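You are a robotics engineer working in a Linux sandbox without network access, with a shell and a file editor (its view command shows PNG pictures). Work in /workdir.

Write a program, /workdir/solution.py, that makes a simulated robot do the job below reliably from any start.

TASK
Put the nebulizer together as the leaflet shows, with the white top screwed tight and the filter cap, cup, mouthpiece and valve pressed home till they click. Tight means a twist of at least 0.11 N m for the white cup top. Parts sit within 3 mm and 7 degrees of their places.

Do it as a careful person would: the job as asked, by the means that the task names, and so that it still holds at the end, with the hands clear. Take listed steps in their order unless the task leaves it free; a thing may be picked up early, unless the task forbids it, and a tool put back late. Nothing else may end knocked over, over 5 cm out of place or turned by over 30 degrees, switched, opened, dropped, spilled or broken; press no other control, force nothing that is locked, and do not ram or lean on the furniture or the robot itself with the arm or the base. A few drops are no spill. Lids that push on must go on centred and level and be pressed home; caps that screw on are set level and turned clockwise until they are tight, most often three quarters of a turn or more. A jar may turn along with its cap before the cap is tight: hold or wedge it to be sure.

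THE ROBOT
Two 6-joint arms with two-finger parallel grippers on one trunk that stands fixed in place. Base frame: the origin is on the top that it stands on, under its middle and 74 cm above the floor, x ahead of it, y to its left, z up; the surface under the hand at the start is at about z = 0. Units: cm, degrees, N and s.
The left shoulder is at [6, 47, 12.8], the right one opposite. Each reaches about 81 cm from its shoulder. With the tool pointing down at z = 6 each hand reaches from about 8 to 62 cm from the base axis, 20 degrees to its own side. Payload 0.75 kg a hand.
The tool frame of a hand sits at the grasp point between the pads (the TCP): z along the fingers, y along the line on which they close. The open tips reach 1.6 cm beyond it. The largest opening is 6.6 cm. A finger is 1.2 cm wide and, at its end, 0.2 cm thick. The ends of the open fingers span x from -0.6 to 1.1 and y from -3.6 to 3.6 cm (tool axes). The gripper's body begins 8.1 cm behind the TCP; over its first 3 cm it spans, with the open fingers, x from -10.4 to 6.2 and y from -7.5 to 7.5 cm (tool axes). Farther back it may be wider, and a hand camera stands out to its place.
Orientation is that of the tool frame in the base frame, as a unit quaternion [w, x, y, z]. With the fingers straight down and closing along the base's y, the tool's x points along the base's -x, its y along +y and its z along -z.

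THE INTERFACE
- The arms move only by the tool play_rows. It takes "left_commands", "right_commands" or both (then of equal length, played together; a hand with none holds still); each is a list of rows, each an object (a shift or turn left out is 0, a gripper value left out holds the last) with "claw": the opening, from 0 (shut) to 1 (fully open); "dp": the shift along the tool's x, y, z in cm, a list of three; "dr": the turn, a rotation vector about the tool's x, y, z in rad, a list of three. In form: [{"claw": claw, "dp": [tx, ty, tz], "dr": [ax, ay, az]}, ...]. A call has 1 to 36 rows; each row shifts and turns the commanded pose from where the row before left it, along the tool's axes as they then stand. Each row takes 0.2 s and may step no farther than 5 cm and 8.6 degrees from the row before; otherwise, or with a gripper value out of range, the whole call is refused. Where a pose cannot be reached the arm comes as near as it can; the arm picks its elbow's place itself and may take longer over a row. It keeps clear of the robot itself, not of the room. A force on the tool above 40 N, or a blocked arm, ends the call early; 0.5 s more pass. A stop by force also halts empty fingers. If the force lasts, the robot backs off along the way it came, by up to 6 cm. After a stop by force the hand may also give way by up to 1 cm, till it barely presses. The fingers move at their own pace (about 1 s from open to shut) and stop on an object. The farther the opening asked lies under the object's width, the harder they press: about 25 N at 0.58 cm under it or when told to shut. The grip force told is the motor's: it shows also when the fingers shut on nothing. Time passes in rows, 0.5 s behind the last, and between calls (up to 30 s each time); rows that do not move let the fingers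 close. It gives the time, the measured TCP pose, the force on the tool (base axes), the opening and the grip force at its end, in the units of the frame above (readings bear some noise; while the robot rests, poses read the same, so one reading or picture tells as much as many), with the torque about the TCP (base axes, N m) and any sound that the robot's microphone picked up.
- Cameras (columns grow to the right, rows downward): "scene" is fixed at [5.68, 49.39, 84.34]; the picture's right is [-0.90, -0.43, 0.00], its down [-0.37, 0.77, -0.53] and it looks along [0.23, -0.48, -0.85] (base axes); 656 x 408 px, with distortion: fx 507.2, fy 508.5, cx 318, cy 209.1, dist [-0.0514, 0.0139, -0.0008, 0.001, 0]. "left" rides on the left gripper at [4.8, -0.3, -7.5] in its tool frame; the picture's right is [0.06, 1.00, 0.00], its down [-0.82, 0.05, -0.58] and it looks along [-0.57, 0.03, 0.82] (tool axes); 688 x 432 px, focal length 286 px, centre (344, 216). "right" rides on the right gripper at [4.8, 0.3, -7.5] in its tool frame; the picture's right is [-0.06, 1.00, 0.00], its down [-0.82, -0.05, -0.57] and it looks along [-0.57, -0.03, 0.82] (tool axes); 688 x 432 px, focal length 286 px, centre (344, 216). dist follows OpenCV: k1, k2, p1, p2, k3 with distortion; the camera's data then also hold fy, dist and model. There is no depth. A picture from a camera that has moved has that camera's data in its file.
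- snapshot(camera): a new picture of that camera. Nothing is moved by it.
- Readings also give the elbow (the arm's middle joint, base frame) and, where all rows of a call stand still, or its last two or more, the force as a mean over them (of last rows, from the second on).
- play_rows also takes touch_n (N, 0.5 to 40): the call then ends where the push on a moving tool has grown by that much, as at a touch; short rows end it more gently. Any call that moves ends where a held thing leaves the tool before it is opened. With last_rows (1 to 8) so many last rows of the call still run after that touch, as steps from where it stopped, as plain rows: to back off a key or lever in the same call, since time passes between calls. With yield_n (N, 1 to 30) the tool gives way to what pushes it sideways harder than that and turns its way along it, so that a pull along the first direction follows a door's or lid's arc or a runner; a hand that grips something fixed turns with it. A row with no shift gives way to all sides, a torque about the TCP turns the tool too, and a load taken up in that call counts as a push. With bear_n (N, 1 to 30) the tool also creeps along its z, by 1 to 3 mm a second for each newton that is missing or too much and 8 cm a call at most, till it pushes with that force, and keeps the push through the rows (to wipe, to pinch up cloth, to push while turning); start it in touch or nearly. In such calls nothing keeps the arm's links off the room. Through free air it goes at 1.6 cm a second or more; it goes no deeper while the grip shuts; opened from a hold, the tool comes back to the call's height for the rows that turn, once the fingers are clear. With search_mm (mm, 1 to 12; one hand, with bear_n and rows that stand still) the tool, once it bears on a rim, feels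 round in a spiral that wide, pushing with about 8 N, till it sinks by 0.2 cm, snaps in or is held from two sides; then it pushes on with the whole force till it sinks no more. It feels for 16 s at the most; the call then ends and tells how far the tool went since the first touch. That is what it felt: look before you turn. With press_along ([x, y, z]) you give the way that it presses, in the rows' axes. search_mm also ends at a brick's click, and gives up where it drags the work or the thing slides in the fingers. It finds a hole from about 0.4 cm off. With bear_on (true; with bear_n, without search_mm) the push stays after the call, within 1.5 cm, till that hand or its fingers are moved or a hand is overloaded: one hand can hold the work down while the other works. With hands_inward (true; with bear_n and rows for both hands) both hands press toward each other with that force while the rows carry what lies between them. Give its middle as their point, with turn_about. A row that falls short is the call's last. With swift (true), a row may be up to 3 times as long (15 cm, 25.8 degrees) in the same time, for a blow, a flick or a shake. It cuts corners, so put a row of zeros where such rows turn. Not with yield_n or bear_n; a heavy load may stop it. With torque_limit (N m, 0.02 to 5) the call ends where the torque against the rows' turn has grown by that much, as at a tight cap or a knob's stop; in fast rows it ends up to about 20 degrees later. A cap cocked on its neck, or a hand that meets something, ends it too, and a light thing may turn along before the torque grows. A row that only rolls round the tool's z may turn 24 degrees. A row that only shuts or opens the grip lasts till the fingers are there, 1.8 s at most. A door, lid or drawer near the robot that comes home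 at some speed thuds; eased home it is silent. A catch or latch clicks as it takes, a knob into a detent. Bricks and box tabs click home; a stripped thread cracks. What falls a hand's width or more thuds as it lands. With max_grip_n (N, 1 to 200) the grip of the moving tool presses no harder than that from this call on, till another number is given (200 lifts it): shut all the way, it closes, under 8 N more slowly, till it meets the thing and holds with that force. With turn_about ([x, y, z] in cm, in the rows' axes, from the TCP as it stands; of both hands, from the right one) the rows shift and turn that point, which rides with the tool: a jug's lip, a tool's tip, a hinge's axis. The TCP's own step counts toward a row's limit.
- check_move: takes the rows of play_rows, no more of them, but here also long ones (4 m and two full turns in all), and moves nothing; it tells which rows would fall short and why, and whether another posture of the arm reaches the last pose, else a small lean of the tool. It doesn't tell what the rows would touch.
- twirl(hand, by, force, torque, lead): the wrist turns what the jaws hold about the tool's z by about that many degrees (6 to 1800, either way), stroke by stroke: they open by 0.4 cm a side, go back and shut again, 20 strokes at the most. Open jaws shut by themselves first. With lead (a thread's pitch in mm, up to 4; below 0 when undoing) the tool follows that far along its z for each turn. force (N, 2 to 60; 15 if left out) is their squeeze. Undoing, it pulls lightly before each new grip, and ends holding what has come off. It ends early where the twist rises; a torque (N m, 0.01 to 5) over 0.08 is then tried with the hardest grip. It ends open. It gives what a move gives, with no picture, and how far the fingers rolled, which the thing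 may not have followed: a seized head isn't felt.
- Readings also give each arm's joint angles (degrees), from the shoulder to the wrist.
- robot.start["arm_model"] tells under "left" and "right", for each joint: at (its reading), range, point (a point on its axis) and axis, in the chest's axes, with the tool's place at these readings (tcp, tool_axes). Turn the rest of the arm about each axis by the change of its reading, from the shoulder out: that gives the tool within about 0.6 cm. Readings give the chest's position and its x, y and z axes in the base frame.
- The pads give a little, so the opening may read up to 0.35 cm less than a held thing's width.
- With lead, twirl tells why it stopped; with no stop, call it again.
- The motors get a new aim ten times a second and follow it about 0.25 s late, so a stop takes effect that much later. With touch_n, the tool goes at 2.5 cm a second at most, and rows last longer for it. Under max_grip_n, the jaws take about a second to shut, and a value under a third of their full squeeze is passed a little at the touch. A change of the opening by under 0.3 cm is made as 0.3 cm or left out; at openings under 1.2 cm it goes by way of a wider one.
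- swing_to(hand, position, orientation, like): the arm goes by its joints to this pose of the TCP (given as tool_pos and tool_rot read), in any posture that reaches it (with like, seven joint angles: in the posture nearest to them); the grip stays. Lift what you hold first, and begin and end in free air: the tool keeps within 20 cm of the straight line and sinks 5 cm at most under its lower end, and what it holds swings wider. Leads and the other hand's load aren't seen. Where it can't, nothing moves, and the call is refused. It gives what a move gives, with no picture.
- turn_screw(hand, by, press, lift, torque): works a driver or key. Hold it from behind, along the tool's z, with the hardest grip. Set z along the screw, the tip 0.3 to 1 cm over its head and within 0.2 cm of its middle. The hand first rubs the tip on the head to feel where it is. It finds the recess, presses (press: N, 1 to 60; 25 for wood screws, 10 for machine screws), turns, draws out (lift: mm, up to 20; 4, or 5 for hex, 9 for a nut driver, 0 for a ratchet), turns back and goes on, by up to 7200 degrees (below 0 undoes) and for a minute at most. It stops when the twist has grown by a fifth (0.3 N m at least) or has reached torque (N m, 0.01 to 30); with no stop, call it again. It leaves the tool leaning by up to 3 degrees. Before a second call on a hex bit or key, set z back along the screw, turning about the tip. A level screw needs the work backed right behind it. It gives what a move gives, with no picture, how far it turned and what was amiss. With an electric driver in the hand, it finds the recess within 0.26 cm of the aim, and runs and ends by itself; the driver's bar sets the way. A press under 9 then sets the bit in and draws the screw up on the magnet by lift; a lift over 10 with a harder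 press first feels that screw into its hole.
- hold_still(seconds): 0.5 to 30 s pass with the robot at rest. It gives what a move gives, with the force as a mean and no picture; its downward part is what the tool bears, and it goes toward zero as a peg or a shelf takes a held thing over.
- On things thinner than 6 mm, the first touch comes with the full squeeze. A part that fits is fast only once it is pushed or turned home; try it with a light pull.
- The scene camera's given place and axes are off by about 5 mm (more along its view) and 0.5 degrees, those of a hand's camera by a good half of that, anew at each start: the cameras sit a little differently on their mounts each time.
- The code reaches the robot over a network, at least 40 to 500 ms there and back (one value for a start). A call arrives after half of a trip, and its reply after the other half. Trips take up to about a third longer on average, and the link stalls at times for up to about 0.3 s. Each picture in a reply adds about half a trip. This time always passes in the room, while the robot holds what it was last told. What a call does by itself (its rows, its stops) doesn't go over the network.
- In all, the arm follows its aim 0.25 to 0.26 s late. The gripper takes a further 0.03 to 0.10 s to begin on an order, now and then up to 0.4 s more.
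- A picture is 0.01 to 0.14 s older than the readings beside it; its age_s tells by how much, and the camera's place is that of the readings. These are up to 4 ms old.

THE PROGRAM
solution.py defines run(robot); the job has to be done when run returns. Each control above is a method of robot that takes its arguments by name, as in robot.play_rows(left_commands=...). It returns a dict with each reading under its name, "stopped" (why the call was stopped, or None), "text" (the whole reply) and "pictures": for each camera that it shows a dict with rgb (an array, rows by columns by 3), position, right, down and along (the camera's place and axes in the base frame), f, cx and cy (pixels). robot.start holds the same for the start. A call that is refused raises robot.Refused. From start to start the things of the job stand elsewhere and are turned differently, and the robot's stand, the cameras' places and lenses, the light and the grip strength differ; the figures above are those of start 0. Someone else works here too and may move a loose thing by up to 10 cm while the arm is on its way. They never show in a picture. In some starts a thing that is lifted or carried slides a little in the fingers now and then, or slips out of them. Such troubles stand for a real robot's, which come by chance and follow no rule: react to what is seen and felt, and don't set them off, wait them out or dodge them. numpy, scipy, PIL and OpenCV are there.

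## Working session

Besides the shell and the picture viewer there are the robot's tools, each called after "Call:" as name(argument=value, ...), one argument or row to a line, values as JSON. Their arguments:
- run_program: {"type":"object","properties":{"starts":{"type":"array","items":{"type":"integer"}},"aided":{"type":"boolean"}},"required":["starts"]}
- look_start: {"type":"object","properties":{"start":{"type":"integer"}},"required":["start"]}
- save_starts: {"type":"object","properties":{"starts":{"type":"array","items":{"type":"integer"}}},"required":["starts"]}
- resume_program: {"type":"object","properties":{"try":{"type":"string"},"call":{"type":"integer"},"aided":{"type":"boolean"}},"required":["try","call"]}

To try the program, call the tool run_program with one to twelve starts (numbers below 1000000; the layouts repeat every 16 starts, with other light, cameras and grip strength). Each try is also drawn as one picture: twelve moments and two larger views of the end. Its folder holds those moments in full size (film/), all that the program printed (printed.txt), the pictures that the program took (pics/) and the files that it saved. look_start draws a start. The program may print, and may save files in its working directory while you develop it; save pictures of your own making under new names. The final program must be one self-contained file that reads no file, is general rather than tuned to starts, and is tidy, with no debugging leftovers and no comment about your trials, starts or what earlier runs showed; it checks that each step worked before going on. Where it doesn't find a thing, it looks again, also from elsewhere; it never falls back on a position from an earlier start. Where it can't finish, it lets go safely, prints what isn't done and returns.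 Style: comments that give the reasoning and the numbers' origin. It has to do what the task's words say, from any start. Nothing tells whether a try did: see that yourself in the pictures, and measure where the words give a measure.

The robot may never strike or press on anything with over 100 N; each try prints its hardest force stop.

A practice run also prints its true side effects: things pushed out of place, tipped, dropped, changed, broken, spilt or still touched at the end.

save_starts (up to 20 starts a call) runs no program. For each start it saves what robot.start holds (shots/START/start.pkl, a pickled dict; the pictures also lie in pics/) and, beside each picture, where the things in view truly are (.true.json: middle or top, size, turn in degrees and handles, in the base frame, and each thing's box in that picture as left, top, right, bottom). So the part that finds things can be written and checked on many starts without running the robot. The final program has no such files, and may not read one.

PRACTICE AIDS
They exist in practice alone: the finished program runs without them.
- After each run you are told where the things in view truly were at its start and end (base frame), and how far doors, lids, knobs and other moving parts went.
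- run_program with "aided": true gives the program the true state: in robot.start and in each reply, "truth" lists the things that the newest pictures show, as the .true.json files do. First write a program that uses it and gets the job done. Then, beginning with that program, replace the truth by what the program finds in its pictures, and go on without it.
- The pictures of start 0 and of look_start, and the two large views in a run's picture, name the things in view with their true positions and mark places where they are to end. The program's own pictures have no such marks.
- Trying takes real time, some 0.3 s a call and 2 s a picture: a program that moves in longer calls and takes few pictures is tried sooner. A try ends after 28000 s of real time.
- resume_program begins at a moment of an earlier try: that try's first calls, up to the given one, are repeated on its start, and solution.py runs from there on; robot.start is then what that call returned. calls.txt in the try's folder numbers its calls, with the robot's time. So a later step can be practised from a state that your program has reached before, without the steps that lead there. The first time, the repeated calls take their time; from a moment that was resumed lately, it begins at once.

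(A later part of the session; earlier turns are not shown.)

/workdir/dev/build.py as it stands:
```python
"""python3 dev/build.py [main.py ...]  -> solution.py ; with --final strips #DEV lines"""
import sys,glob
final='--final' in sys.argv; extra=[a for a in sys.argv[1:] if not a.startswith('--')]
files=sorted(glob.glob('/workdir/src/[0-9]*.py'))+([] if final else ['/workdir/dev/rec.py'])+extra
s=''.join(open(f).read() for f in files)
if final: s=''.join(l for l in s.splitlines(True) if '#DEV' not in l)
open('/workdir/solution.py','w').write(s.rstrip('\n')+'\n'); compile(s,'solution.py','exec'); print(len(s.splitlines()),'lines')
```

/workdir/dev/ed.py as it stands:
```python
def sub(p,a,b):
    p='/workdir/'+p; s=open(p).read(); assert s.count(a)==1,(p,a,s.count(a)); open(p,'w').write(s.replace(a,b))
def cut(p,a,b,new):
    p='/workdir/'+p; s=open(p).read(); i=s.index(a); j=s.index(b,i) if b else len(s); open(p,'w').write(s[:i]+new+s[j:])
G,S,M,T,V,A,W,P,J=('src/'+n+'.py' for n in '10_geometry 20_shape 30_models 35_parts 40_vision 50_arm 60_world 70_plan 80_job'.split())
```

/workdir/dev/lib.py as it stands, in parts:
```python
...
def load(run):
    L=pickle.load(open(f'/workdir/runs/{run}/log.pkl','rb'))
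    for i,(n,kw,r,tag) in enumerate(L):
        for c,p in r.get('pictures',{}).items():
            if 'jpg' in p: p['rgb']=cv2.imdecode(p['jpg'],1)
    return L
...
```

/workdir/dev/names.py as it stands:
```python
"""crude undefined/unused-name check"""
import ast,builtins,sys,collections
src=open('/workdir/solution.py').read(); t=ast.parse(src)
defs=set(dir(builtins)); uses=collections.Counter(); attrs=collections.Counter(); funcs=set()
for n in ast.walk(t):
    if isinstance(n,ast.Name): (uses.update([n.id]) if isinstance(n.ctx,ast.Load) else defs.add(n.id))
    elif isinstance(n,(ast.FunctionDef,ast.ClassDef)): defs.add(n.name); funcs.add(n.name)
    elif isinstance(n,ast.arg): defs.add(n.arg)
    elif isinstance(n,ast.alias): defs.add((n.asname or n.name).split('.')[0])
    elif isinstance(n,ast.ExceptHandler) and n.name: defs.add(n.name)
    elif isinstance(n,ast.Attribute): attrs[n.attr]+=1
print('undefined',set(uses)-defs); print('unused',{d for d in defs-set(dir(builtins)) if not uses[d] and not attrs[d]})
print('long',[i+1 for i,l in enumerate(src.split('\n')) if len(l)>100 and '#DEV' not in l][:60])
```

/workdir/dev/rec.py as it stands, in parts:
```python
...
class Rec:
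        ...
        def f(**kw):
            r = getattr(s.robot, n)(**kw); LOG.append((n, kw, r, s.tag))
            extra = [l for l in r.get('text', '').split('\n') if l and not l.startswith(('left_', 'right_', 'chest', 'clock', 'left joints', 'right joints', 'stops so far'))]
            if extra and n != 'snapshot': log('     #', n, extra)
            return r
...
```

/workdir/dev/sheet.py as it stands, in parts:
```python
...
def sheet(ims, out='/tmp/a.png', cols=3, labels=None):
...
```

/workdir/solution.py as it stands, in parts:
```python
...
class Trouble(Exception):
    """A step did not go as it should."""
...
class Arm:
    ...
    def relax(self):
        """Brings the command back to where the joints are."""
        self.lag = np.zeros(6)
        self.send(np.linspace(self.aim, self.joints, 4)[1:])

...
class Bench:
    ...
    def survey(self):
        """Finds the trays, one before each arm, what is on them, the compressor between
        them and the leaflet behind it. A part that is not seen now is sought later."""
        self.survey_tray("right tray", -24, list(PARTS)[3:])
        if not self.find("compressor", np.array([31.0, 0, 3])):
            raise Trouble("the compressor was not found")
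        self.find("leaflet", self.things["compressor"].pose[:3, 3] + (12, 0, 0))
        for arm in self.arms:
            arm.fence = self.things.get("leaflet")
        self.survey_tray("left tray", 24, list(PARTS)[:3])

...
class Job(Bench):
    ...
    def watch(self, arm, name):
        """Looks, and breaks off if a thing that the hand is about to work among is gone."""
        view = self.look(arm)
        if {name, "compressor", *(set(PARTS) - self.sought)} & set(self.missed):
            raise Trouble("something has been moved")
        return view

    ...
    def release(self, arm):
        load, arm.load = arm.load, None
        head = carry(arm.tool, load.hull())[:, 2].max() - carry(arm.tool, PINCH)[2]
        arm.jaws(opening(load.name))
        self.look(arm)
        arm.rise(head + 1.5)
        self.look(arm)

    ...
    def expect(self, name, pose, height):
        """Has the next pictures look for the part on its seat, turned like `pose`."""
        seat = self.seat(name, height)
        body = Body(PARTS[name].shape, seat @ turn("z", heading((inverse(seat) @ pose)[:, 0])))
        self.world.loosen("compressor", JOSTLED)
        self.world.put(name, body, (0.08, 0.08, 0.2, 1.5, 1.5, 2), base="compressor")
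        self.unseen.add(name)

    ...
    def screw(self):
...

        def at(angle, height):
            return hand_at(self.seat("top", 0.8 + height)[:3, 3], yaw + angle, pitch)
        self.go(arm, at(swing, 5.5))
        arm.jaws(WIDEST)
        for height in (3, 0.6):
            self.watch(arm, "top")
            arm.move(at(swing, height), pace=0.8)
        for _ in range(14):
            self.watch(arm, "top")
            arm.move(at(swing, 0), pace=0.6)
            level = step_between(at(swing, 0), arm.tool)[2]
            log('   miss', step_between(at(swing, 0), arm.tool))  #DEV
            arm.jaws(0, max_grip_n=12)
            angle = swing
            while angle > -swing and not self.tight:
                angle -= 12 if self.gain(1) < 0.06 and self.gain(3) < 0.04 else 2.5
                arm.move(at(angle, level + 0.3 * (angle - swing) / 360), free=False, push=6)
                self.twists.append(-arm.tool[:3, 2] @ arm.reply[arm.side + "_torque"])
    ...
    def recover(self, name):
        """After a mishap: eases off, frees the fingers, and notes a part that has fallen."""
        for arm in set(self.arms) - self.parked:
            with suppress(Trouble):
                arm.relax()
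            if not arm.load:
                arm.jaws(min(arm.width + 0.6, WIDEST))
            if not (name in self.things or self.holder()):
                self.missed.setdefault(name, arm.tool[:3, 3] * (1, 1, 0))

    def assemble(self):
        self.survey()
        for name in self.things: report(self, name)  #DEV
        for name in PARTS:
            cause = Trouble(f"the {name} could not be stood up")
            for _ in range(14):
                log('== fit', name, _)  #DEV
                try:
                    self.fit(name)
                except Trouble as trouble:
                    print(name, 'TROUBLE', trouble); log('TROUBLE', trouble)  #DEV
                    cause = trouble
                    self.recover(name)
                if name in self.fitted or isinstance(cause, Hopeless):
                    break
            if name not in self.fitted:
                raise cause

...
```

```bash
cd /workdir/dev && cat > z2.py <<'EOF'
from ed import *
sub(J,'''            with suppress(Trouble):
                arm.relax()
            if not arm.load:
''','''            with suppress(Trouble):
                arm.relax()
                if arm.load and arm.clicked:   # lifting it now would lift the compressor
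                    self.expect(name, arm.tool @ arm.load.pose, 0)
                    self.release(arm)
            if not arm.load:
''')
sub(J,'''        """Finds the trays, one before each arm, what is on them, the compressor between
        them and the leaflet behind it. A part that is not seen now is sought later."""
''','''        """Finds the trays, one before each arm, what is on them, the compressor between
        them and the leaflet behind it. Each search begins halfway out in the hands' reach.
        A part that is not seen now is sought later."""
''')
sub(J,'''            cause = Trouble(f"the {name} could not be stood up")
            for _ in range(14):
''','''            cause = Trouble(f"the {name} could not be stood up")
            for _ in range(14):   # enough to take a part anew twice, with five tries each time
''')
sub(J,'''        for _ in range(14):
            self.watch(arm, "top")
''','''        for _ in range(14):   # over four turns
            self.watch(arm, "top")
''')
EOF
python3 z2.py && cd .. && python3 dev/build.py --final && cd dev && python3 names.py; cd ..; grep -n "log(\|keep(\|report(\|truth\|open(\|DEV" solution.py; grep -n "#" solution.py | grep -in "start\|trial\|run\b\|runs\|tried\|seen in" ; python3 -c "import pyflakes" 2>&1; sed -n '/def check(self/,/^def lever_of/p' solution.py
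```

```text
1940 lines
undefined set()
unused {'_', 'run'}
long []
571:                                   100 * np.log((blue + 8) / (red + 8)), blue])
Traceback (most recent call last):
  File "<string>", line 1, in <module>
    import pyflakes
ModuleNotFoundError: No module named 'pyflakes'
    def check(self, arm, view, name, enough):
        """Like observe. But if that makes for a clearly good fit, it allows for the thing
        having been nudged, or for the hand being farther off than the arm's errors say.
        The other things in the picture then tell which it was."""
        share = self.observe(arm, view, name, enough)
        if share is not None and share < enough:
            doubt, rest = self.doubt.copy(), self.slots[arm][Arm.REST]
            self.doubt[rest, rest] += np.square([0.3, 0.3, 0.15, 0.3, 0.3, 0.5])
            self.loosen(name, (0.3, 0.3, 0.05, 0.3, 0.3, 3))
            again = self.observe(arm, view, name, enough + 0.2) or 0
            if again >= enough + 0.2:
                return again
            self.doubt = doubt
        return share

    def search(self, arm, view, name, haunts, enough):
        """Looks for a thing that is not known yet, and takes in the best fit. Each haunt is
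        a guise, and the middle and half width of a level square. Returns whether it is found."""
        others, fits = [*self.things.values(), *view.held], []
        for guise, middle, half in haunts:
            for start in view.likely_poses(guise.shape, guise.stances, middle, half,
                                           guise.grid, guise.blur, others):
                self.put(name, Body(guise.shape, start), guise.deviations)
                if self.clearance([self.things[name].hull().mean(0)], [name, *FURNITURE]) < 0.6:
                    continue   # another part is there
                share, found, surprise, _ = self.compare(arm, view, name) or (0, 0, 0, None)
                # A thing that is largely hidden could be mistaken for much else.
                whole = guise.shape.outline(carry(inverse(start), view.pose[:3, 3]))[3].sum()
                if min(share, 1.6 * found / whole) >= enough:
                    # An edge that is not there says more than one that is.
                    fits.append((found - 1.5 * (found / share - found) - surprise, guise, start))
        self.things.pop(name, None)
        if fits:
            _, guise, start = max(fits, key=lambda fit: fit[0])
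            self.put(name, Body(guise.shape, start), guise.deviations)
            self.observe(arm, view, name, enough)
        return bool(fits)


def lever_of(away):
```

Call:
run_program(
  starts=[208,209,210,211,212,213,214,215,216,217,218,219],
)

```text
start 208: the program ran to its end; ended at 854 s after 511 calls; force stops 0; side effects: none; picture: runs/027_start208/film.png
truly, at the start (base frame, cm): nebulizer compressor middle [30.8, 6.6, 4.6], turned -15.0 degrees; air filter middle [29.4, 35.2, 1.4], turned -66.0 degrees; green baffle middle [28.4, -11.4, 2.9], turned -86.0 degrees; blue filter cap middle [32.2, 28.8, 1.6], turned -66.0 degrees; nebulizer cup middle [37.2, 34.8, 3.3], turned -66.0 degrees; white cup top middle [35.9, -11.2, 2.1], turned -86.0 degrees; clear mouthpiece middle [35.5, -18.9, 2.7], turned -86.0 degrees; orange valve middle [28.2, -19.0, 1.3], turned -86.0 degrees; gray peg tray middle [32.7, -15.1, 1.0], turned -86.0 degrees; small gray tray middle [34.0, 33.4, 0.6], turned -66.0 degrees; nebulizer leaflet middle [60.1, 11.2, 13.3], turned -82.0 degrees
truly, at the end (base frame, cm): nebulizer compressor middle [30.7, 7.4, 4.6], turned -12.0 degrees; blue filter cap middle [26.3, 8.3, 9.0], turned -125.0 degrees; white cup top middle [34.1, 6.6, 14.2], turned -14.0 degrees; clear mouthpiece middle [33.9, 5.2, 16.1], turned -10.0 degrees; orange valve middle [34.1, 6.6, 18.6], turned -103.0 degrees; blue pajama top middle [33.7, 61.9, 3.0], its own corners (two of the hem, then the upper outer ends) [[36.2, 62.9, 1.2], [33.9, 63.7, 0.1], [27.5, 70.5, 0.1], [36.7, 52.0, 1.6]], the middle of its top edge [28.6, 59.9, 0.2], 22% lying open; small gray tray middle [34.0, 33.4, 0.6], turned -66.0 degrees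; gray peg tray middle [32.6, -15.1, 1.0], turned -86.0 degrees
The nebulizer is put together.

start 209: the program ran to its end; ended at 1392 s after 663 calls; force stops 0; side effects: none; picture: runs/027_start209/film.png
truly, at the start (base frame, cm): nebulizer compressor middle [32.7, 7.8, 4.6], turned 77.0 degrees; air filter middle [28.2, 34.0, 1.4], turned -93.0 degrees; green baffle middle [33.4, -13.4, 2.9], turned -98.0 degrees; blue filter cap middle [27.9, 27.0, 1.6], turned -93.0 degrees; nebulizer cup middle [35.0, 30.1, 3.3], turned -93.0 degrees; white cup top middle [40.7, -14.8, 2.1], turned -98.0 degrees; clear mouthpiece middle [38.7, -22.3, 2.7], turned -98.0 degrees; orange valve middle [31.6, -20.7, 1.3], turned -98.0 degrees; gray peg tray middle [36.7, -18.0, 1.0], turned -98.0 degrees; nebulizer leaflet middle [57.9, 17.6, 13.3], turned -94.0 degrees; small gray tray middle [31.5, 30.3, 0.6], turned -93.0 degrees
truly, at the end (base frame, cm): nebulizer compressor middle [32.1, 8.0, 4.6], turned 74.0 degrees; blue filter cap middle [30.8, 3.6, 9.0], turned -170.0 degrees; white cup top middle [33.0, 11.3, 14.2], turned -37.0 degrees; clear mouthpiece middle [34.4, 10.9, 16.2], turned 74.0 degrees; orange valve middle [33.0, 11.3, 18.6], turned -25.0 degrees; blue pajama top middle [33.7, 61.9, 3.0], its own corners (two of the hem, then the upper outer ends) [[36.2, 62.9, 1.2], [33.9, 63.7, 0.1], [27.5, 70.5, 0.1], [36.7, 52.0, 1.6]], the middle of its top edge [28.6, 59.9, 0.2], 22% lying open; small gray tray middle [31.5, 30.3, 0.6], turned -93.0 degrees; gray peg tray middle [36.8, -17.6, 1.0], turned -98.0 degrees
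The nebulizer is put together.

start 210: the program ran to its end; ended at 1933 s after 783 calls; force stops 0; side effects: none; picture: runs/027_start210/film.png
truly, at the start (base frame, cm): nebulizer compressor middle [36.2, -7.9, 4.6], turned 104.0 degrees; air filter middle [28.7, 18.7, 1.4], turned -96.0 degrees; green baffle middle [29.5, -26.5, 2.9], turned -91.0 degrees; blue filter cap middle [27.9, 11.7, 1.6], turned -96.0 degrees; nebulizer cup middle [35.3, 14.5, 3.3], turned -96.0 degrees; white cup top middle [37.0, -26.9, 2.1], turned -91.0 degrees; clear mouthpiece middle [36.0, -34.5, 2.7], turned -91.0 degrees; orange valve middle [28.7, -34.0, 1.3], turned -91.0 degrees; blue pajama top middle [33.7, 46.9, 3.0], its own corners (two of the hem, then the upper outer ends) [[36.2, 47.9, 1.2], [33.9, 48.7, 0.1], [27.5, 55.5, 0.1], [36.7, 37.0, 1.6]], the middle of its top edge [28.7, 44.9, 0.2], 22% lying open; gray peg tray middle [33.4, -30.5, 1.0], turned -91.0 degrees; nebulizer leaflet middle [60.7, -9.9, 13.3], turned -92.0 degrees; small gray tray middle [31.8, 14.8, 0.6], turned -96.0 degrees
truly, at the end (base frame, cm): nebulizer compressor middle [35.6, -8.0, 4.6], turned 104.0 degrees; green baffle middle [34.7, -4.6, 12.3], turned -95.0 degrees; blue filter cap middle [36.7, -12.4, 9.0], turned -111.0 degrees; nebulizer cup middle [34.7, -4.7, 10.7], turned -78.0 degrees; white cup top middle [34.7, -4.7, 14.2], turned -114.0 degrees; clear mouthpiece middle [34.7, 14.9, 2.2], turned 84.0 degrees; orange valve middle [27.6, -35.0, 1.3], turned -87.0 degrees; blue pajama top middle [33.7, 46.9, 3.0], its own corners (two of the hem, then the upper outer ends) [[36.2, 47.9, 1.2], [33.9, 48.7, 0.1], [27.5, 55.5, 0.1],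 [36.7, 37.0, 1.6]], the middle of its top edge [28.7, 44.9, 0.2], 22% lying open; gray peg tray middle [33.4, -30.5, 1.0], turned -91.0 degrees; small gray tray middle [31.7, 15.1, 0.6], turned -96.0 degrees
Stopped, because the mouthpiece slipped out of the fingers. Not fitted: mouthpiece, valve.

start 211: the program ran to its end; ended at 675 s after 488 calls; force stops 0; side effects: none; picture: runs/027_start211/film.png
truly, at the start (base frame, cm): nebulizer compressor middle [34.4, 2.5, 4.6], turned -73.0 degrees; air filter middle [31.0, 30.8, 1.4], turned -107.0 degrees; green baffle middle [28.8, -14.0, 2.9], turned -90.0 degrees; blue filter cap middle [28.9, 24.1, 1.6], turned -107.0 degrees; nebulizer cup middle [36.7, 25.4, 3.3], turned -107.0 degrees; white cup top middle [36.3, -14.3, 2.1], turned -90.0 degrees; clear mouthpiece middle [35.4, -22.0, 2.7], turned -90.0 degrees; orange valve middle [28.2, -21.5, 1.3], turned -90.0 degrees; gray peg tray middle [32.8, -18.0, 1.0], turned -90.0 degrees; nebulizer leaflet middle [58.4, 9.2, 13.3], turned -94.0 degrees; small gray tray middle [33.3, 26.4, 0.6], turned -107.0 degrees
truly, at the end (base frame, cm): nebulizer compressor middle [33.9, 1.4, 4.6], turned -78.0 degrees; green baffle middle [34.7, -1.9, 12.3], turned -99.0 degrees; blue filter cap middle [33.0, 5.8, 9.0], turned -146.0 degrees; nebulizer cup middle [34.7, -2.0, 10.7], turned -170.0 degrees; white cup top middle [34.7, -2.0, 14.2], turned -143.0 degrees; clear mouthpiece middle [33.3, -2.3, 16.1], turned -77.0 degrees; orange valve middle [34.7, -2.0, 18.6], turned -39.0 degrees; blue pajama top middle [33.7, 56.9, 3.0], its own corners (two of the hem, then the upper outer ends) [[36.2, 57.9, 1.2], [33.9, 58.7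, 0.1], [27.5, 65.5, 0.1], [36.7, 47.0, 1.6]], the middle of its top edge [28.7, 54.9, 0.2], 22% lying open; small gray tray middle [33.3, 26.4, 0.6], turned -107.0 degrees; gray peg tray middle [32.7, -18.1, 1.0], turned -90.0 degrees
The nebulizer is put together.

start 212: the program ran to its end; ended at 888 s after 509 calls; force stops 0; side effects: none; picture: runs/027_start212/film.png
truly, at the start (base frame, cm): nebulizer compressor middle [22.8, 1.3, 4.6], turned 152.0 degrees; air filter middle [25.9, 31.0, 1.4], turned -124.0 degrees; green baffle middle [23.4, -19.2, 2.9], turned -77.0 degrees; blue filter cap middle [22.0, 25.3, 1.6], turned -124.0 degrees; nebulizer cup middle [29.7, 24.2, 3.3], turned -124.0 degrees; white cup top middle [30.8, -17.8, 2.1], turned -77.0 degrees; clear mouthpiece middle [31.6, -25.5, 2.7], turned -77.0 degrees; orange valve middle [24.4, -26.7, 1.3], turned -77.0 degrees; gray peg tray middle [28.2, -22.2, 1.0], turned -77.0 degrees; nebulizer leaflet middle [53.9, -0.5, 13.3], turned -94.0 degrees; small gray tray middle [26.8, 26.2, 0.6], turned -124.0 degrees
truly, at the end (base frame, cm): nebulizer compressor middle [22.5, 0.8, 4.6], turned 152.0 degrees; blue filter cap middle [26.5, -1.3, 9.0], turned -163.0 degrees; white cup top middle [19.4, 2.4, 14.2], turned -72.0 degrees; clear mouthpiece middle [20.1, 3.6, 16.2], turned 150.0 degrees; orange valve middle [19.4, 2.4, 18.6], turned -35.0 degrees; blue pajama top middle [28.7, 56.9, 3.0], its own corners (two of the hem, then the upper outer ends) [[31.2, 57.9, 1.2], [28.9, 58.7, 0.1], [22.5, 65.5, 0.1], [31.7, 47.0, 1.6]], the middle of its top edge [23.7, 54.9, 0.2], 22% lying open; small gray tray middle [26.8, 26.2, 0.6], turned -124.0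 degrees; gray peg tray middle [28.2, -22.2, 1.0], turned -77.0 degrees
The nebulizer is put together.

start 213: the program ran to its end; ended at 764 s after 507 calls; force stops 0; side effects: none; picture: runs/027_start213/film.png
truly, at the start (base frame, cm): nebulizer compressor middle [22.7, -2.4, 4.6], turned 50.0 degrees; air filter middle [24.3, 23.9, 1.4], turned -82.0 degrees; green baffle middle [24.6, -22.0, 2.9], turned -88.0 degrees; blue filter cap middle [25.3, 17.0, 1.6], turned -82.0 degrees; nebulizer cup middle [31.8, 21.4, 3.3], turned -82.0 degrees; white cup top middle [32.1, -22.0, 2.1], turned -88.0 degrees; clear mouthpiece middle [31.5, -29.8, 2.7], turned -88.0 degrees; orange valve middle [24.2, -29.5, 1.3], turned -88.0 degrees; gray peg tray middle [28.8, -25.9, 1.0], turned -88.0 degrees; nebulizer leaflet middle [52.1, -11.9, 13.3], turned -95.0 degrees; small gray tray middle [28.3, 20.9, 0.6], turned -82.0 degrees
truly, at the end (base frame, cm): nebulizer compressor middle [22.6, -1.2, 4.6], turned 53.0 degrees; green baffle middle [24.7, 1.6, 12.3], turned -90.0 degrees; blue filter cap middle [19.9, -4.8, 9.0], turned -169.0 degrees; nebulizer cup middle [24.7, 1.6, 10.7], turned -129.0 degrees; white cup top middle [24.7, 1.6, 14.2], turned -164.0 degrees; clear mouthpiece middle [25.8, 0.7, 16.1], turned 52.0 degrees; orange valve middle [24.7, 1.6, 18.6], turned -55.0 degrees; blue pajama top middle [28.7, 51.9, 3.0], its own corners (two of the hem, then the upper outer ends) [[31.2, 52.9, 1.2], [28.9, 53.7, 0.1], [22.5, 60.5, 0.1], [31.7, 42.0, 1.6]], the middle of its top edge [23.7, 49.9, 0.2], 22% lying open; gray peg tray middle [28.6, -26.0, 1.0], turned -88.0 degrees; small gray tray middle [28.3, 20.9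, 0.6], turned -82.0 degrees
The nebulizer is put together.

start 214: the program ran to its end; ended at 808 s after 483 calls; force stops 0; side effects: none; picture: runs/027_start214/film.png
truly, at the start (base frame, cm): nebulizer compressor middle [30.9, -5.4, 4.6], turned 162.0 degrees; air filter middle [26.8, 20.9, 1.4], turned -92.0 degrees; green baffle middle [24.2, -22.2, 2.9], turned -93.0 degrees; blue filter cap middle [26.5, 13.9, 1.6], turned -92.0 degrees; nebulizer cup middle [33.6, 17.1, 3.3], turned -92.0 degrees; white cup top middle [31.7, -22.9, 2.1], turned -93.0 degrees; clear mouthpiece middle [30.4, -30.5, 2.7], turned -93.0 degrees; orange valve middle [23.1, -29.7, 1.3], turned -93.0 degrees; small gray tray middle [30.2, 17.3, 0.6], turned -92.0 degrees; gray peg tray middle [28.0, -26.4, 1.0], turned -93.0 degrees; nebulizer leaflet middle [54.9, -10.8, 13.3], turned -89.0 degrees
truly, at the end (base frame, cm): nebulizer compressor middle [30.1, -5.4, 4.6], turned 163.0 degrees; green baffle middle [26.8, -4.5, 12.3], turned -129.0 degrees; blue filter cap middle [34.5, -6.7, 9.0], turned -131.0 degrees; nebulizer cup middle [26.8, -4.4, 10.7], turned -109.0 degrees; white cup top middle [26.8, -4.4, 14.2], turned 15.0 degrees; clear mouthpiece middle [27.2, -3.1, 16.2], turned 163.0 degrees; orange valve middle [26.8, -4.5, 18.6], turned -78.0 degrees; blue pajama top middle [28.7, 46.9, 3.0], its own corners (two of the hem, then the upper outer ends) [[31.2, 47.9, 1.2], [28.9, 48.7, 0.1], [22.5, 55.5, 0.1], [31.7, 37.0, 1.6]], the middle of its top edge [23.6, 44.9, 0.2], 22% lying open; gray peg tray middle [28.0, -26.4, 1.0], turned -93.0 degrees; small gray tray middle [30.1, 17.3, 0.6], turned -92.0 degrees
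The nebulizer is put together.

start 215: the program ran to its end; ended at 912 s after 492 calls; force stops 0; side effects: none; picture: runs/027_start215/film.png
truly, at the start (base frame, cm): nebulizer compressor middle [22.3, 2.0, 4.6], turned 179.0 degrees; air filter middle [28.3, 30.4, 1.4], turned -109.0 degrees; green baffle middle [22.4, -17.3, 2.9], turned -67.0 degrees; blue filter cap middle [26.1, 23.7, 1.6], turned -109.0 degrees; nebulizer cup middle [33.8, 24.8, 3.3], turned -109.0 degrees; white cup top middle [29.5, -14.7, 2.1], turned -67.0 degrees; clear mouthpiece middle [31.6, -22.1, 2.7], turned -67.0 degrees; orange valve middle [24.7, -24.5, 1.3], turned -67.0 degrees; gray peg tray middle [27.7, -19.4, 1.0], turned -67.0 degrees; nebulizer leaflet middle [56.7, -8.6, 13.3], turned -92.0 degrees; small gray tray middle [30.5, 25.9, 0.6], turned -109.0 degrees
truly, at the end (base frame, cm): nebulizer compressor middle [21.8, 2.6, 4.6], turned 174.0 degrees; green baffle middle [18.3, 3.1, 12.3], turned -146.0 degrees; blue filter cap middle [26.3, 2.1, 9.0], turned -132.0 degrees; nebulizer cup middle [18.3, 3.0, 10.7], turned -98.0 degrees; white cup top middle [18.3, 3.0, 14.2], turned -45.0 degrees; clear mouthpiece middle [18.4, 4.4, 16.1], turned 175.0 degrees; orange valve middle [18.3, 3.0, 18.6], turned -4.0 degrees; blue pajama top middle [28.7, 56.9, 3.0], its own corners (two of the hem, then the upper outer ends) [[31.2, 57.9, 1.2], [28.9, 58.7, 0.1], [22.5, 65.5, 0.1], [31.7, 47.0, 1.6]], the middle of its top edge [23.7, 54.9, 0.2], 22% lying open; small gray tray middle [30.5, 25.9, 0.6], turned -109.0 degrees; gray peg tray middle [27.5, -19.4, 1.0], turned -68.0 degrees
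The nebulizer is put together.

start 216: the program ran to its end; ended at 753 s after 511 calls; force stops 1, the hardest at 40 N; side effects: none; picture: runs/027_start216/film.png
truly, at the start (base frame, cm): nebulizer compressor middle [39.6, 2.4, 4.6], turned -173.0 degrees; air filter middle [28.4, 29.3, 1.4], turned -73.0 degrees; green baffle middle [27.9, -13.7, 2.9], turned -80.0 degrees; blue filter cap middle [30.5, 22.6, 1.6], turned -73.0 degrees; nebulizer cup middle [36.1, 27.9, 3.3], turned -73.0 degrees; white cup top middle [35.3, -12.6, 2.1], turned -80.0 degrees; clear mouthpiece middle [35.8, -20.4, 2.7], turned -80.0 degrees; orange valve middle [28.5, -21.2, 1.3], turned -80.0 degrees; gray peg tray middle [32.5, -16.9, 1.0], turned -80.0 degrees; small gray tray middle [32.8, 26.9, 0.6], turned -73.0 degrees; nebulizer leaflet middle [62.2, 4.3, 13.3], turned -88.0 degrees
truly, at the end (base frame, cm): nebulizer compressor middle [38.6, 2.9, 4.6], turned -176.0 degrees; green baffle middle [35.2, 2.6, 12.3], turned -50.0 degrees; blue filter cap middle [43.1, 3.2, 9.0], turned -129.0 degrees; nebulizer cup middle [35.1, 2.7, 10.7], turned -89.0 degrees; white cup top middle [35.1, 2.7, 14.2], turned -83.0 degrees; clear mouthpiece middle [35.0, 4.1, 16.1], turned -176.0 degrees; orange valve middle [35.1, 2.7, 18.6], turned -17.0 degrees; blue pajama top middle [33.7, 56.9, 3.0], its own corners (two of the hem, then the upper outer ends) [[36.2, 57.9, 1.2], [33.9, 58.7, 0.1], [27.5, 65.5, 0.1], [36.7, 47.0, 1.6]], the middle of its top edge [28.7, 54.9, 0.2], 22% lying open; small gray tray middle [32.8, 26.9, 0.6], turned -73.0 degrees; gray peg tray middle [32.4, -16.9, 1.0], turned -80.0 degrees
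The nebulizer is put together.

start 217: the program ran to its end; ended at 797 s after 533 calls; force stops 0; side effects: none; picture: runs/027_start217/film.png
truly, at the start (base frame, cm): nebulizer compressor middle [38.3, 9.2, 4.6], turned -80.0 degrees; air filter middle [30.1, 34.9, 1.4], turned -80.0 degrees; green baffle middle [29.6, -11.2, 2.9], turned -76.0 degrees; blue filter cap middle [31.3, 28.0, 1.6], turned -80.0 degrees; nebulizer cup middle [37.6, 32.7, 3.3], turned -80.0 degrees; white cup top middle [37.0, -9.6, 2.1], turned -76.0 degrees; clear mouthpiece middle [38.0, -17.3, 2.7], turned -76.0 degrees; orange valve middle [30.8, -18.6, 1.3], turned -76.0 degrees; gray peg tray middle [34.5, -14.1, 1.0], turned -76.0 degrees; small gray tray middle [34.2, 32.1, 0.6], turned -80.0 degrees; nebulizer leaflet middle [61.1, 17.7, 13.3], turned -95.0 degrees
truly, at the end (base frame, cm): nebulizer compressor middle [36.9, 9.5, 4.6], turned -91.0 degrees; green baffle middle [36.9, 6.0, 12.3], turned -77.0 degrees; blue filter cap middle [37.0, 14.0, 9.0], turned -130.0 degrees; nebulizer cup middle [36.8, 6.0, 10.7], turned -93.0 degrees; white cup top middle [36.8, 6.0, 14.2], turned -46.0 degrees; clear mouthpiece middle [35.4, 6.1, 16.2], turned -92.0 degrees; orange valve middle [36.8, 6.0, 18.6], turned -17.0 degrees; blue pajama top middle [33.7, 61.9, 3.0], its own corners (two of the hem, then the upper outer ends) [[36.2, 62.9, 1.2], [33.9, 63.7, 0.1], [27.5, 70.5, 0.1], [36.7, 52.0, 1.6]], the middle of its top edge [28.7, 59.9, 0.2], 22% lying open; small gray tray middle [34.2, 32.0, 0.6], turned -80.0 degrees; gray peg tray middle [34.4, -14.2, 1.0], turned -76.0 degrees
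The nebulizer is put together.

start 218: the program ran to its end; ended at 710 s after 493 calls; force stops 0; side effects: none; picture: runs/027_start218/film.png
truly, at the start (base frame, cm): nebulizer compressor middle [32.4, 4.8, 4.6], turned -8.0 degrees; air filter middle [27.1, 28.8, 1.4], turned -87.0 degrees; green baffle middle [27.5, -15.2, 2.9], turned -110.0 degrees; blue filter cap middle [27.5, 21.8, 1.6], turned -87.0 degrees; nebulizer cup middle [34.3, 25.6, 3.3], turned -87.0 degrees; white cup top middle [34.5, -18.0, 2.1], turned -110.0 degrees; clear mouthpiece middle [31.0, -25.0, 2.7], turned -110.0 degrees; orange valve middle [24.3, -22.1, 1.3], turned -110.0 degrees; small gray tray middle [30.8, 25.4, 0.6], turned -87.0 degrees; gray peg tray middle [29.9, -20.3, 1.0], turned -110.0 degrees; nebulizer leaflet middle [55.3, -5.2, 13.3], turned -93.0 degrees
truly, at the end (base frame, cm): nebulizer compressor middle [32.1, 4.8, 4.6], turned -8.0 degrees; green baffle middle [35.5, 4.3, 12.3], turned -68.0 degrees; blue filter cap middle [27.6, 5.5, 9.0], turned -135.0 degrees; nebulizer cup middle [35.6, 4.3, 10.7], turned -100.0 degrees; white cup top middle [35.6, 4.3, 14.2], turned -28.0 degrees; clear mouthpiece middle [35.4, 2.9, 16.1], turned -8.0 degrees; orange valve middle [35.6, 4.3, 18.6], turned -58.0 degrees; blue pajama top middle [28.7, 56.9, 3.0], its own corners (two of the hem, then the upper outer ends) [[31.2, 57.9, 1.2], [28.9, 58.7, 0.1], [22.5, 65.5, 0.1], [31.7, 47.0, 1.6]], the middle of its top edge [23.6, 54.9, 0.2], 22% lying open; small gray tray middle [30.8, 25.4, 0.6], turned -87.0 degrees; gray peg tray middle [29.9, -20.3, 1.0], turned -110.0 degrees
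The nebulizer is put together.

start 219: the program ran to its end; ended at 1864 s after 667 calls; force stops 1, the hardest at 40 N; side effects: none; picture: runs/027_start219/film.png
truly, at the start (base frame, cm): nebulizer compressor middle [27.5, 3.5, 4.6], turned -18.0 degrees; air filter middle [23.4, 32.2, 1.4], turned -101.0 degrees; green baffle middle [22.0, -18.3, 2.9], turned -82.0 degrees; blue filter cap middle [22.1, 25.3, 1.6], turned -101.0 degrees; nebulizer cup middle [29.6, 27.4, 3.3], turned -101.0 degrees; white cup top middle [29.5, -17.5, 2.1], turned -82.0 degrees; clear mouthpiece middle [29.7, -25.3, 2.7], turned -82.0 degrees; orange valve middle [22.4, -25.8, 1.3], turned -82.0 degrees; gray peg tray middle [26.5, -21.7, 1.0], turned -82.0 degrees; small gray tray middle [26.2, 28.1, 0.6], turned -101.0 degrees; nebulizer leaflet middle [53.2, -3.7, 13.3], turned -89.0 degrees
truly, at the end (base frame, cm): nebulizer compressor middle [27.4, 4.3, 4.6], turned -16.0 degrees; green baffle middle [30.8, 3.3, 12.3], turned -50.0 degrees; blue filter cap middle [23.1, 5.6, 9.0], turned -151.0 degrees; white cup top middle [30.8, 3.3, 14.2], turned -101.0 degrees; clear mouthpiece middle [30.9, -24.7, 2.8], turned -78.0 degrees; orange valve middle [22.6, -25.7, 1.3], turned -82.0 degrees; blue pajama top middle [28.7, 56.9, 3.0], its own corners (two of the hem, then the upper outer ends) [[31.2, 57.9, 1.2], [28.9, 58.7, 0.1], [22.5, 65.5, 0.1], [31.7, 47.0, 1.6]], the middle of its top edge [23.6, 54.9, 0.2], 22% lying open; small gray tray middle [26.2, 28.1, 0.6], turned -101.0 degrees; gray peg tray middle [26.8, -21.5, 1.0], turned -82.0 degrees
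Stopped, because the mouthpiece was not found. Not fitted: mouthpiece, valve.
```

View /workdir/runs/027_start210/film.png

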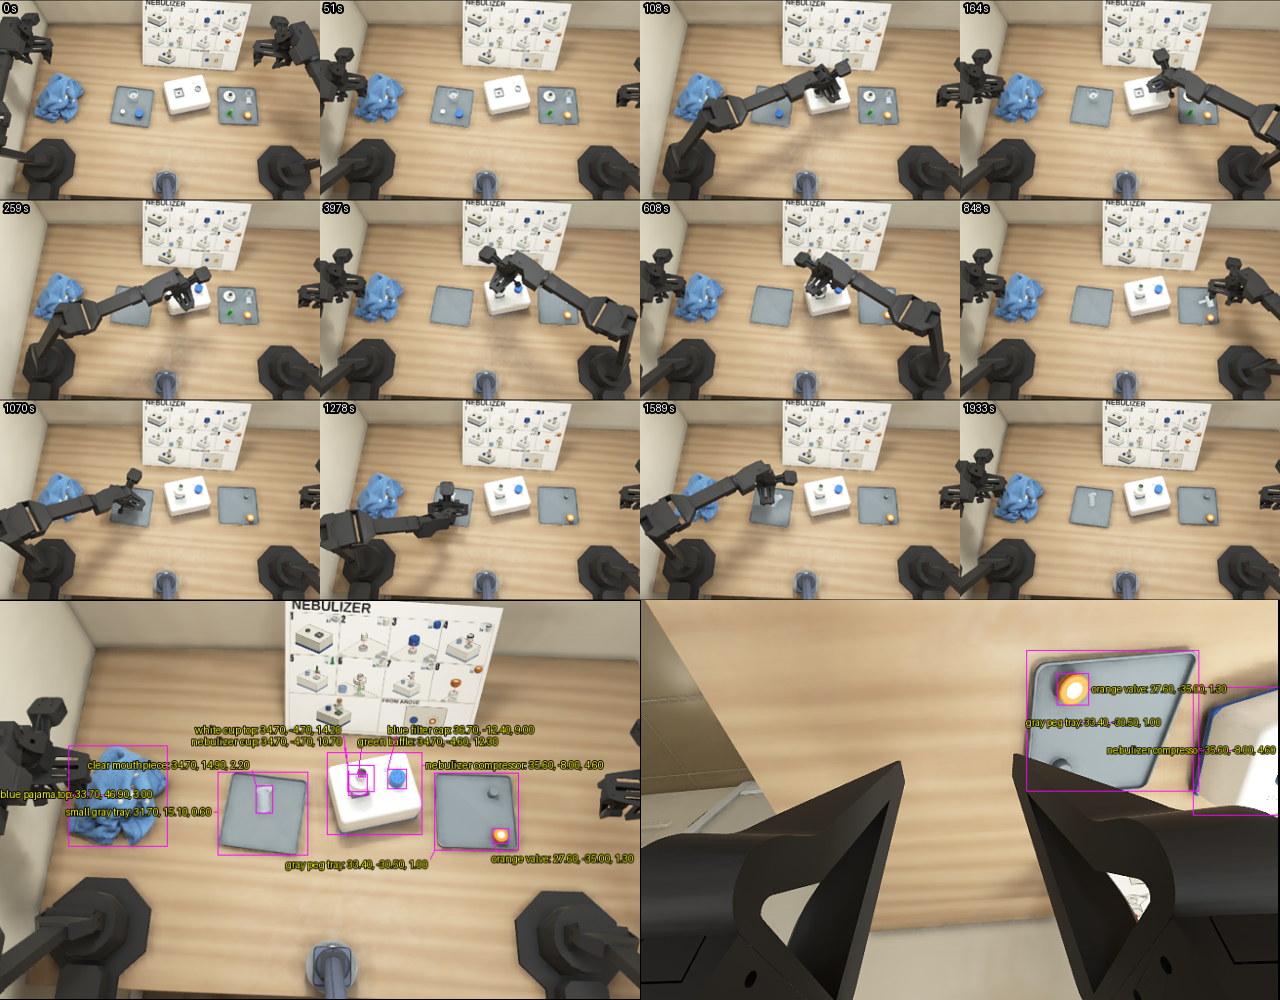

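View /workdir/runs/027_start219/film.png

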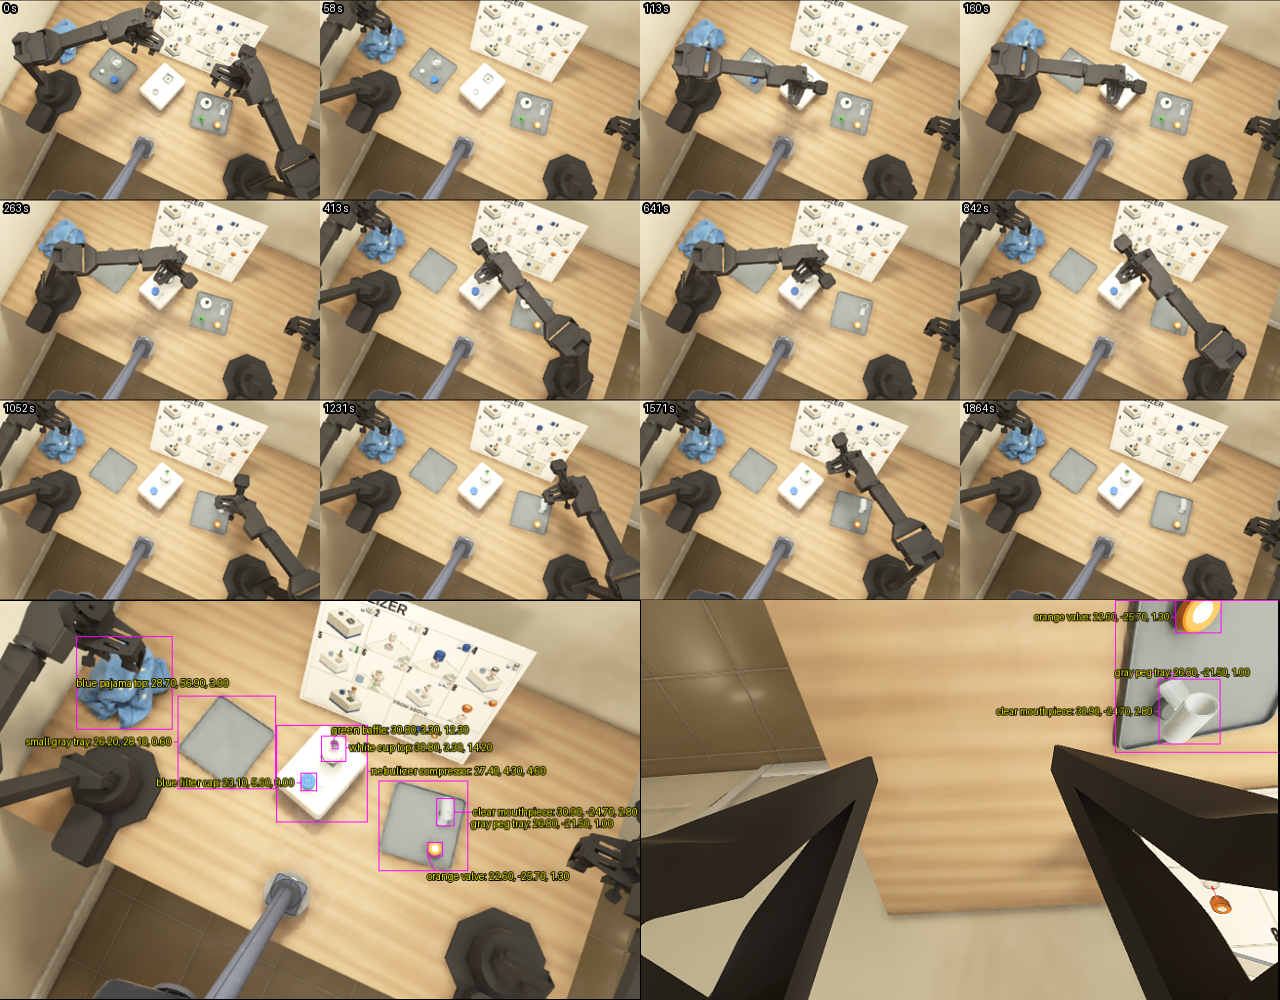

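```bash
cd /workdir && cp solution.py dev/backup/final_027.py; ls runs/027_start210 | head; ls runs/027_start210/pics | wc -l; ls runs/027_start210/pics | tail -4; sed -n 380,400p runs/027_start210/calls.txt | cut -c1-250; cat dev/sheet.py; cat runs/027_start210/pics/$(ls runs/027_start210/pics | grep json | tail -1)
```

```text
calls.txt
film
film.png
pics
printed.txt
solution.py
530
845_left.json
845_left.png
847_left.json
847_left.png
380 647.0 s snapshot
381 648.4 s play_rows
382 648.7 s snapshot
383 650.3 s play_rows
384 652.5 s play_rows
385 652.8 s snapshot
386 655.6 s play_rows
387 657.1 s play_rows
388 658.4 s play_rows
389 662.5 s play_rows
390 664.6 s play_rows
391 664.9 s snapshot
392 688.8 s play_rows
393 689.1 s snapshot
394 713.0 s play_rows
395 713.3 s snapshot
396 737.2 s play_rows
397 737.5 s snapshot
398 742.8 s play_rows
399 743.1 s snapshot
400 747.6 s play_rows
import sys, glob, numpy as np, cv2
def sheet(ims, out='/tmp/a.png', cols=3, labels=None):
    h=max(i.shape[0] for i in ims); w=max(i.shape[1] for i in ims)
    rows=(len(ims)+cols-1)//cols
    W=np.zeros((rows*h,cols*w,3),np.uint8)
    for k,i in enumerate(ims):
        y,x=(k//cols)*h,(k%cols)*w
        W[y:y+i.shape[0],x:x+i.shape[1]]=i
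        if labels: cv2.putText(W,str(labels[k]),(x+3,y+14),0,0.5,(255,0,255),1)
    cv2.imwrite(out,W[:,:,::-1])
def plot(x,ys,title='',size=(260,220),line=False):
    im=np.full((size[1],size[0],3),255,np.uint8); x=np.asarray(x,float); ys=np.atleast_2d(np.asarray(ys,float))
    x0,x1,y0,y1=np.nanmin(x),np.nanmax(x)+1e-9,np.nanmin(ys),np.nanmax(ys)+1e-9
    f=lambda a,b:(int(10+(a-x0)/(x1-x0)*(size[0]-20)),int(size[1]-18-(b-y0)/(y1-y0)*(size[1]-40)))
    cv2.line(im,f(x0,0),f(x1,0),(200,200,200)); cv2.line(im,f(0,y0),f(0,y1),(200,200,200))
    for y,c in zip(ys,[(220,0,0),(0,150,0),(0,0,220),(0,0,0)]):
        pts=[f(a,b) for a,b in zip(x,y) if np.isfinite(b)]
        for p in pts: cv2.circle(im,p,2,c,-1)
        if line: cv2.polylines(im,[np.array(pts)],False,c)
    cv2.putText(im,title,(2,12),0,0.42,(0,0,0)); cv2.putText(im,f'x {x0:.2f}..{x1:.2f} y {y0:.2f}..{y1:.2f}',(2,size[1]-4),0,0.42,(0,0,0))
    return im
if __name__=='__main__':
    d=sys.argv[1]; fs=[]
    for a in sys.argv[2:]: fs+=sorted(glob.glob(f'{d}/pics/{a}*.png'))
    sheet([cv2.imread(f)[:,:,::-1] for f in fs],cols=2 if len(fs)<=4 else 3,labels=[f.split('/')[-1] for f in fs])
{"position": [21.9, 14.63, 10.24], "right": [-0.0259, 0.9993, -0.0256], "down": [0.2762, 0.0317, 0.9606], "along": [0.9608, 0.0179, -0.2768], "f": 285.6, "cx": 344.0, "cy": 216.0, "age_s": 0.021}
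```

```bash
cd /workdir/dev && cat > pv.py <<'EOF'
"""pv.py RUN from to [step] [crop] : sheet of the program's own pictures, by call number"""
from sheet import *
import json
d='../runs/'+sys.argv[1]; a,b=int(sys.argv[2]),int(sys.argv[3]); step=int(sys.argv[4]) if len(sys.argv)>4 else 1
calls=[l.split() for l in open(d+'/calls.txt')]; sn=[(int(c[0]),c[1]) for c in calls if c[-1]=='snapshot']
fs=[f for f in sorted(glob.glob(d+'/pics/*.png')) if not f.split('/')[-1].startswith('000')]
print(len(sn),len(fs))
sel=[(s,f) for s,f in zip(sn,fs) if a<=s[0]<=b][::step]
crop=len(sys.argv)>5
ims=[cv2.imread(f)[:,:,::-1] for s,f in sel]
ims=[i[50:330,184:504] if crop else cv2.resize(i,(344,216),interpolation=cv2.INTER_AREA) for i in ims]
sheet(ims,cols=5,labels=[f'{s[0]} {s[1]}s '+f.split('/')[-1][:5] for s,f in sel])
EOF
python3 pv.py 027_start210 385 460 1 c
```

```text
262 262
```

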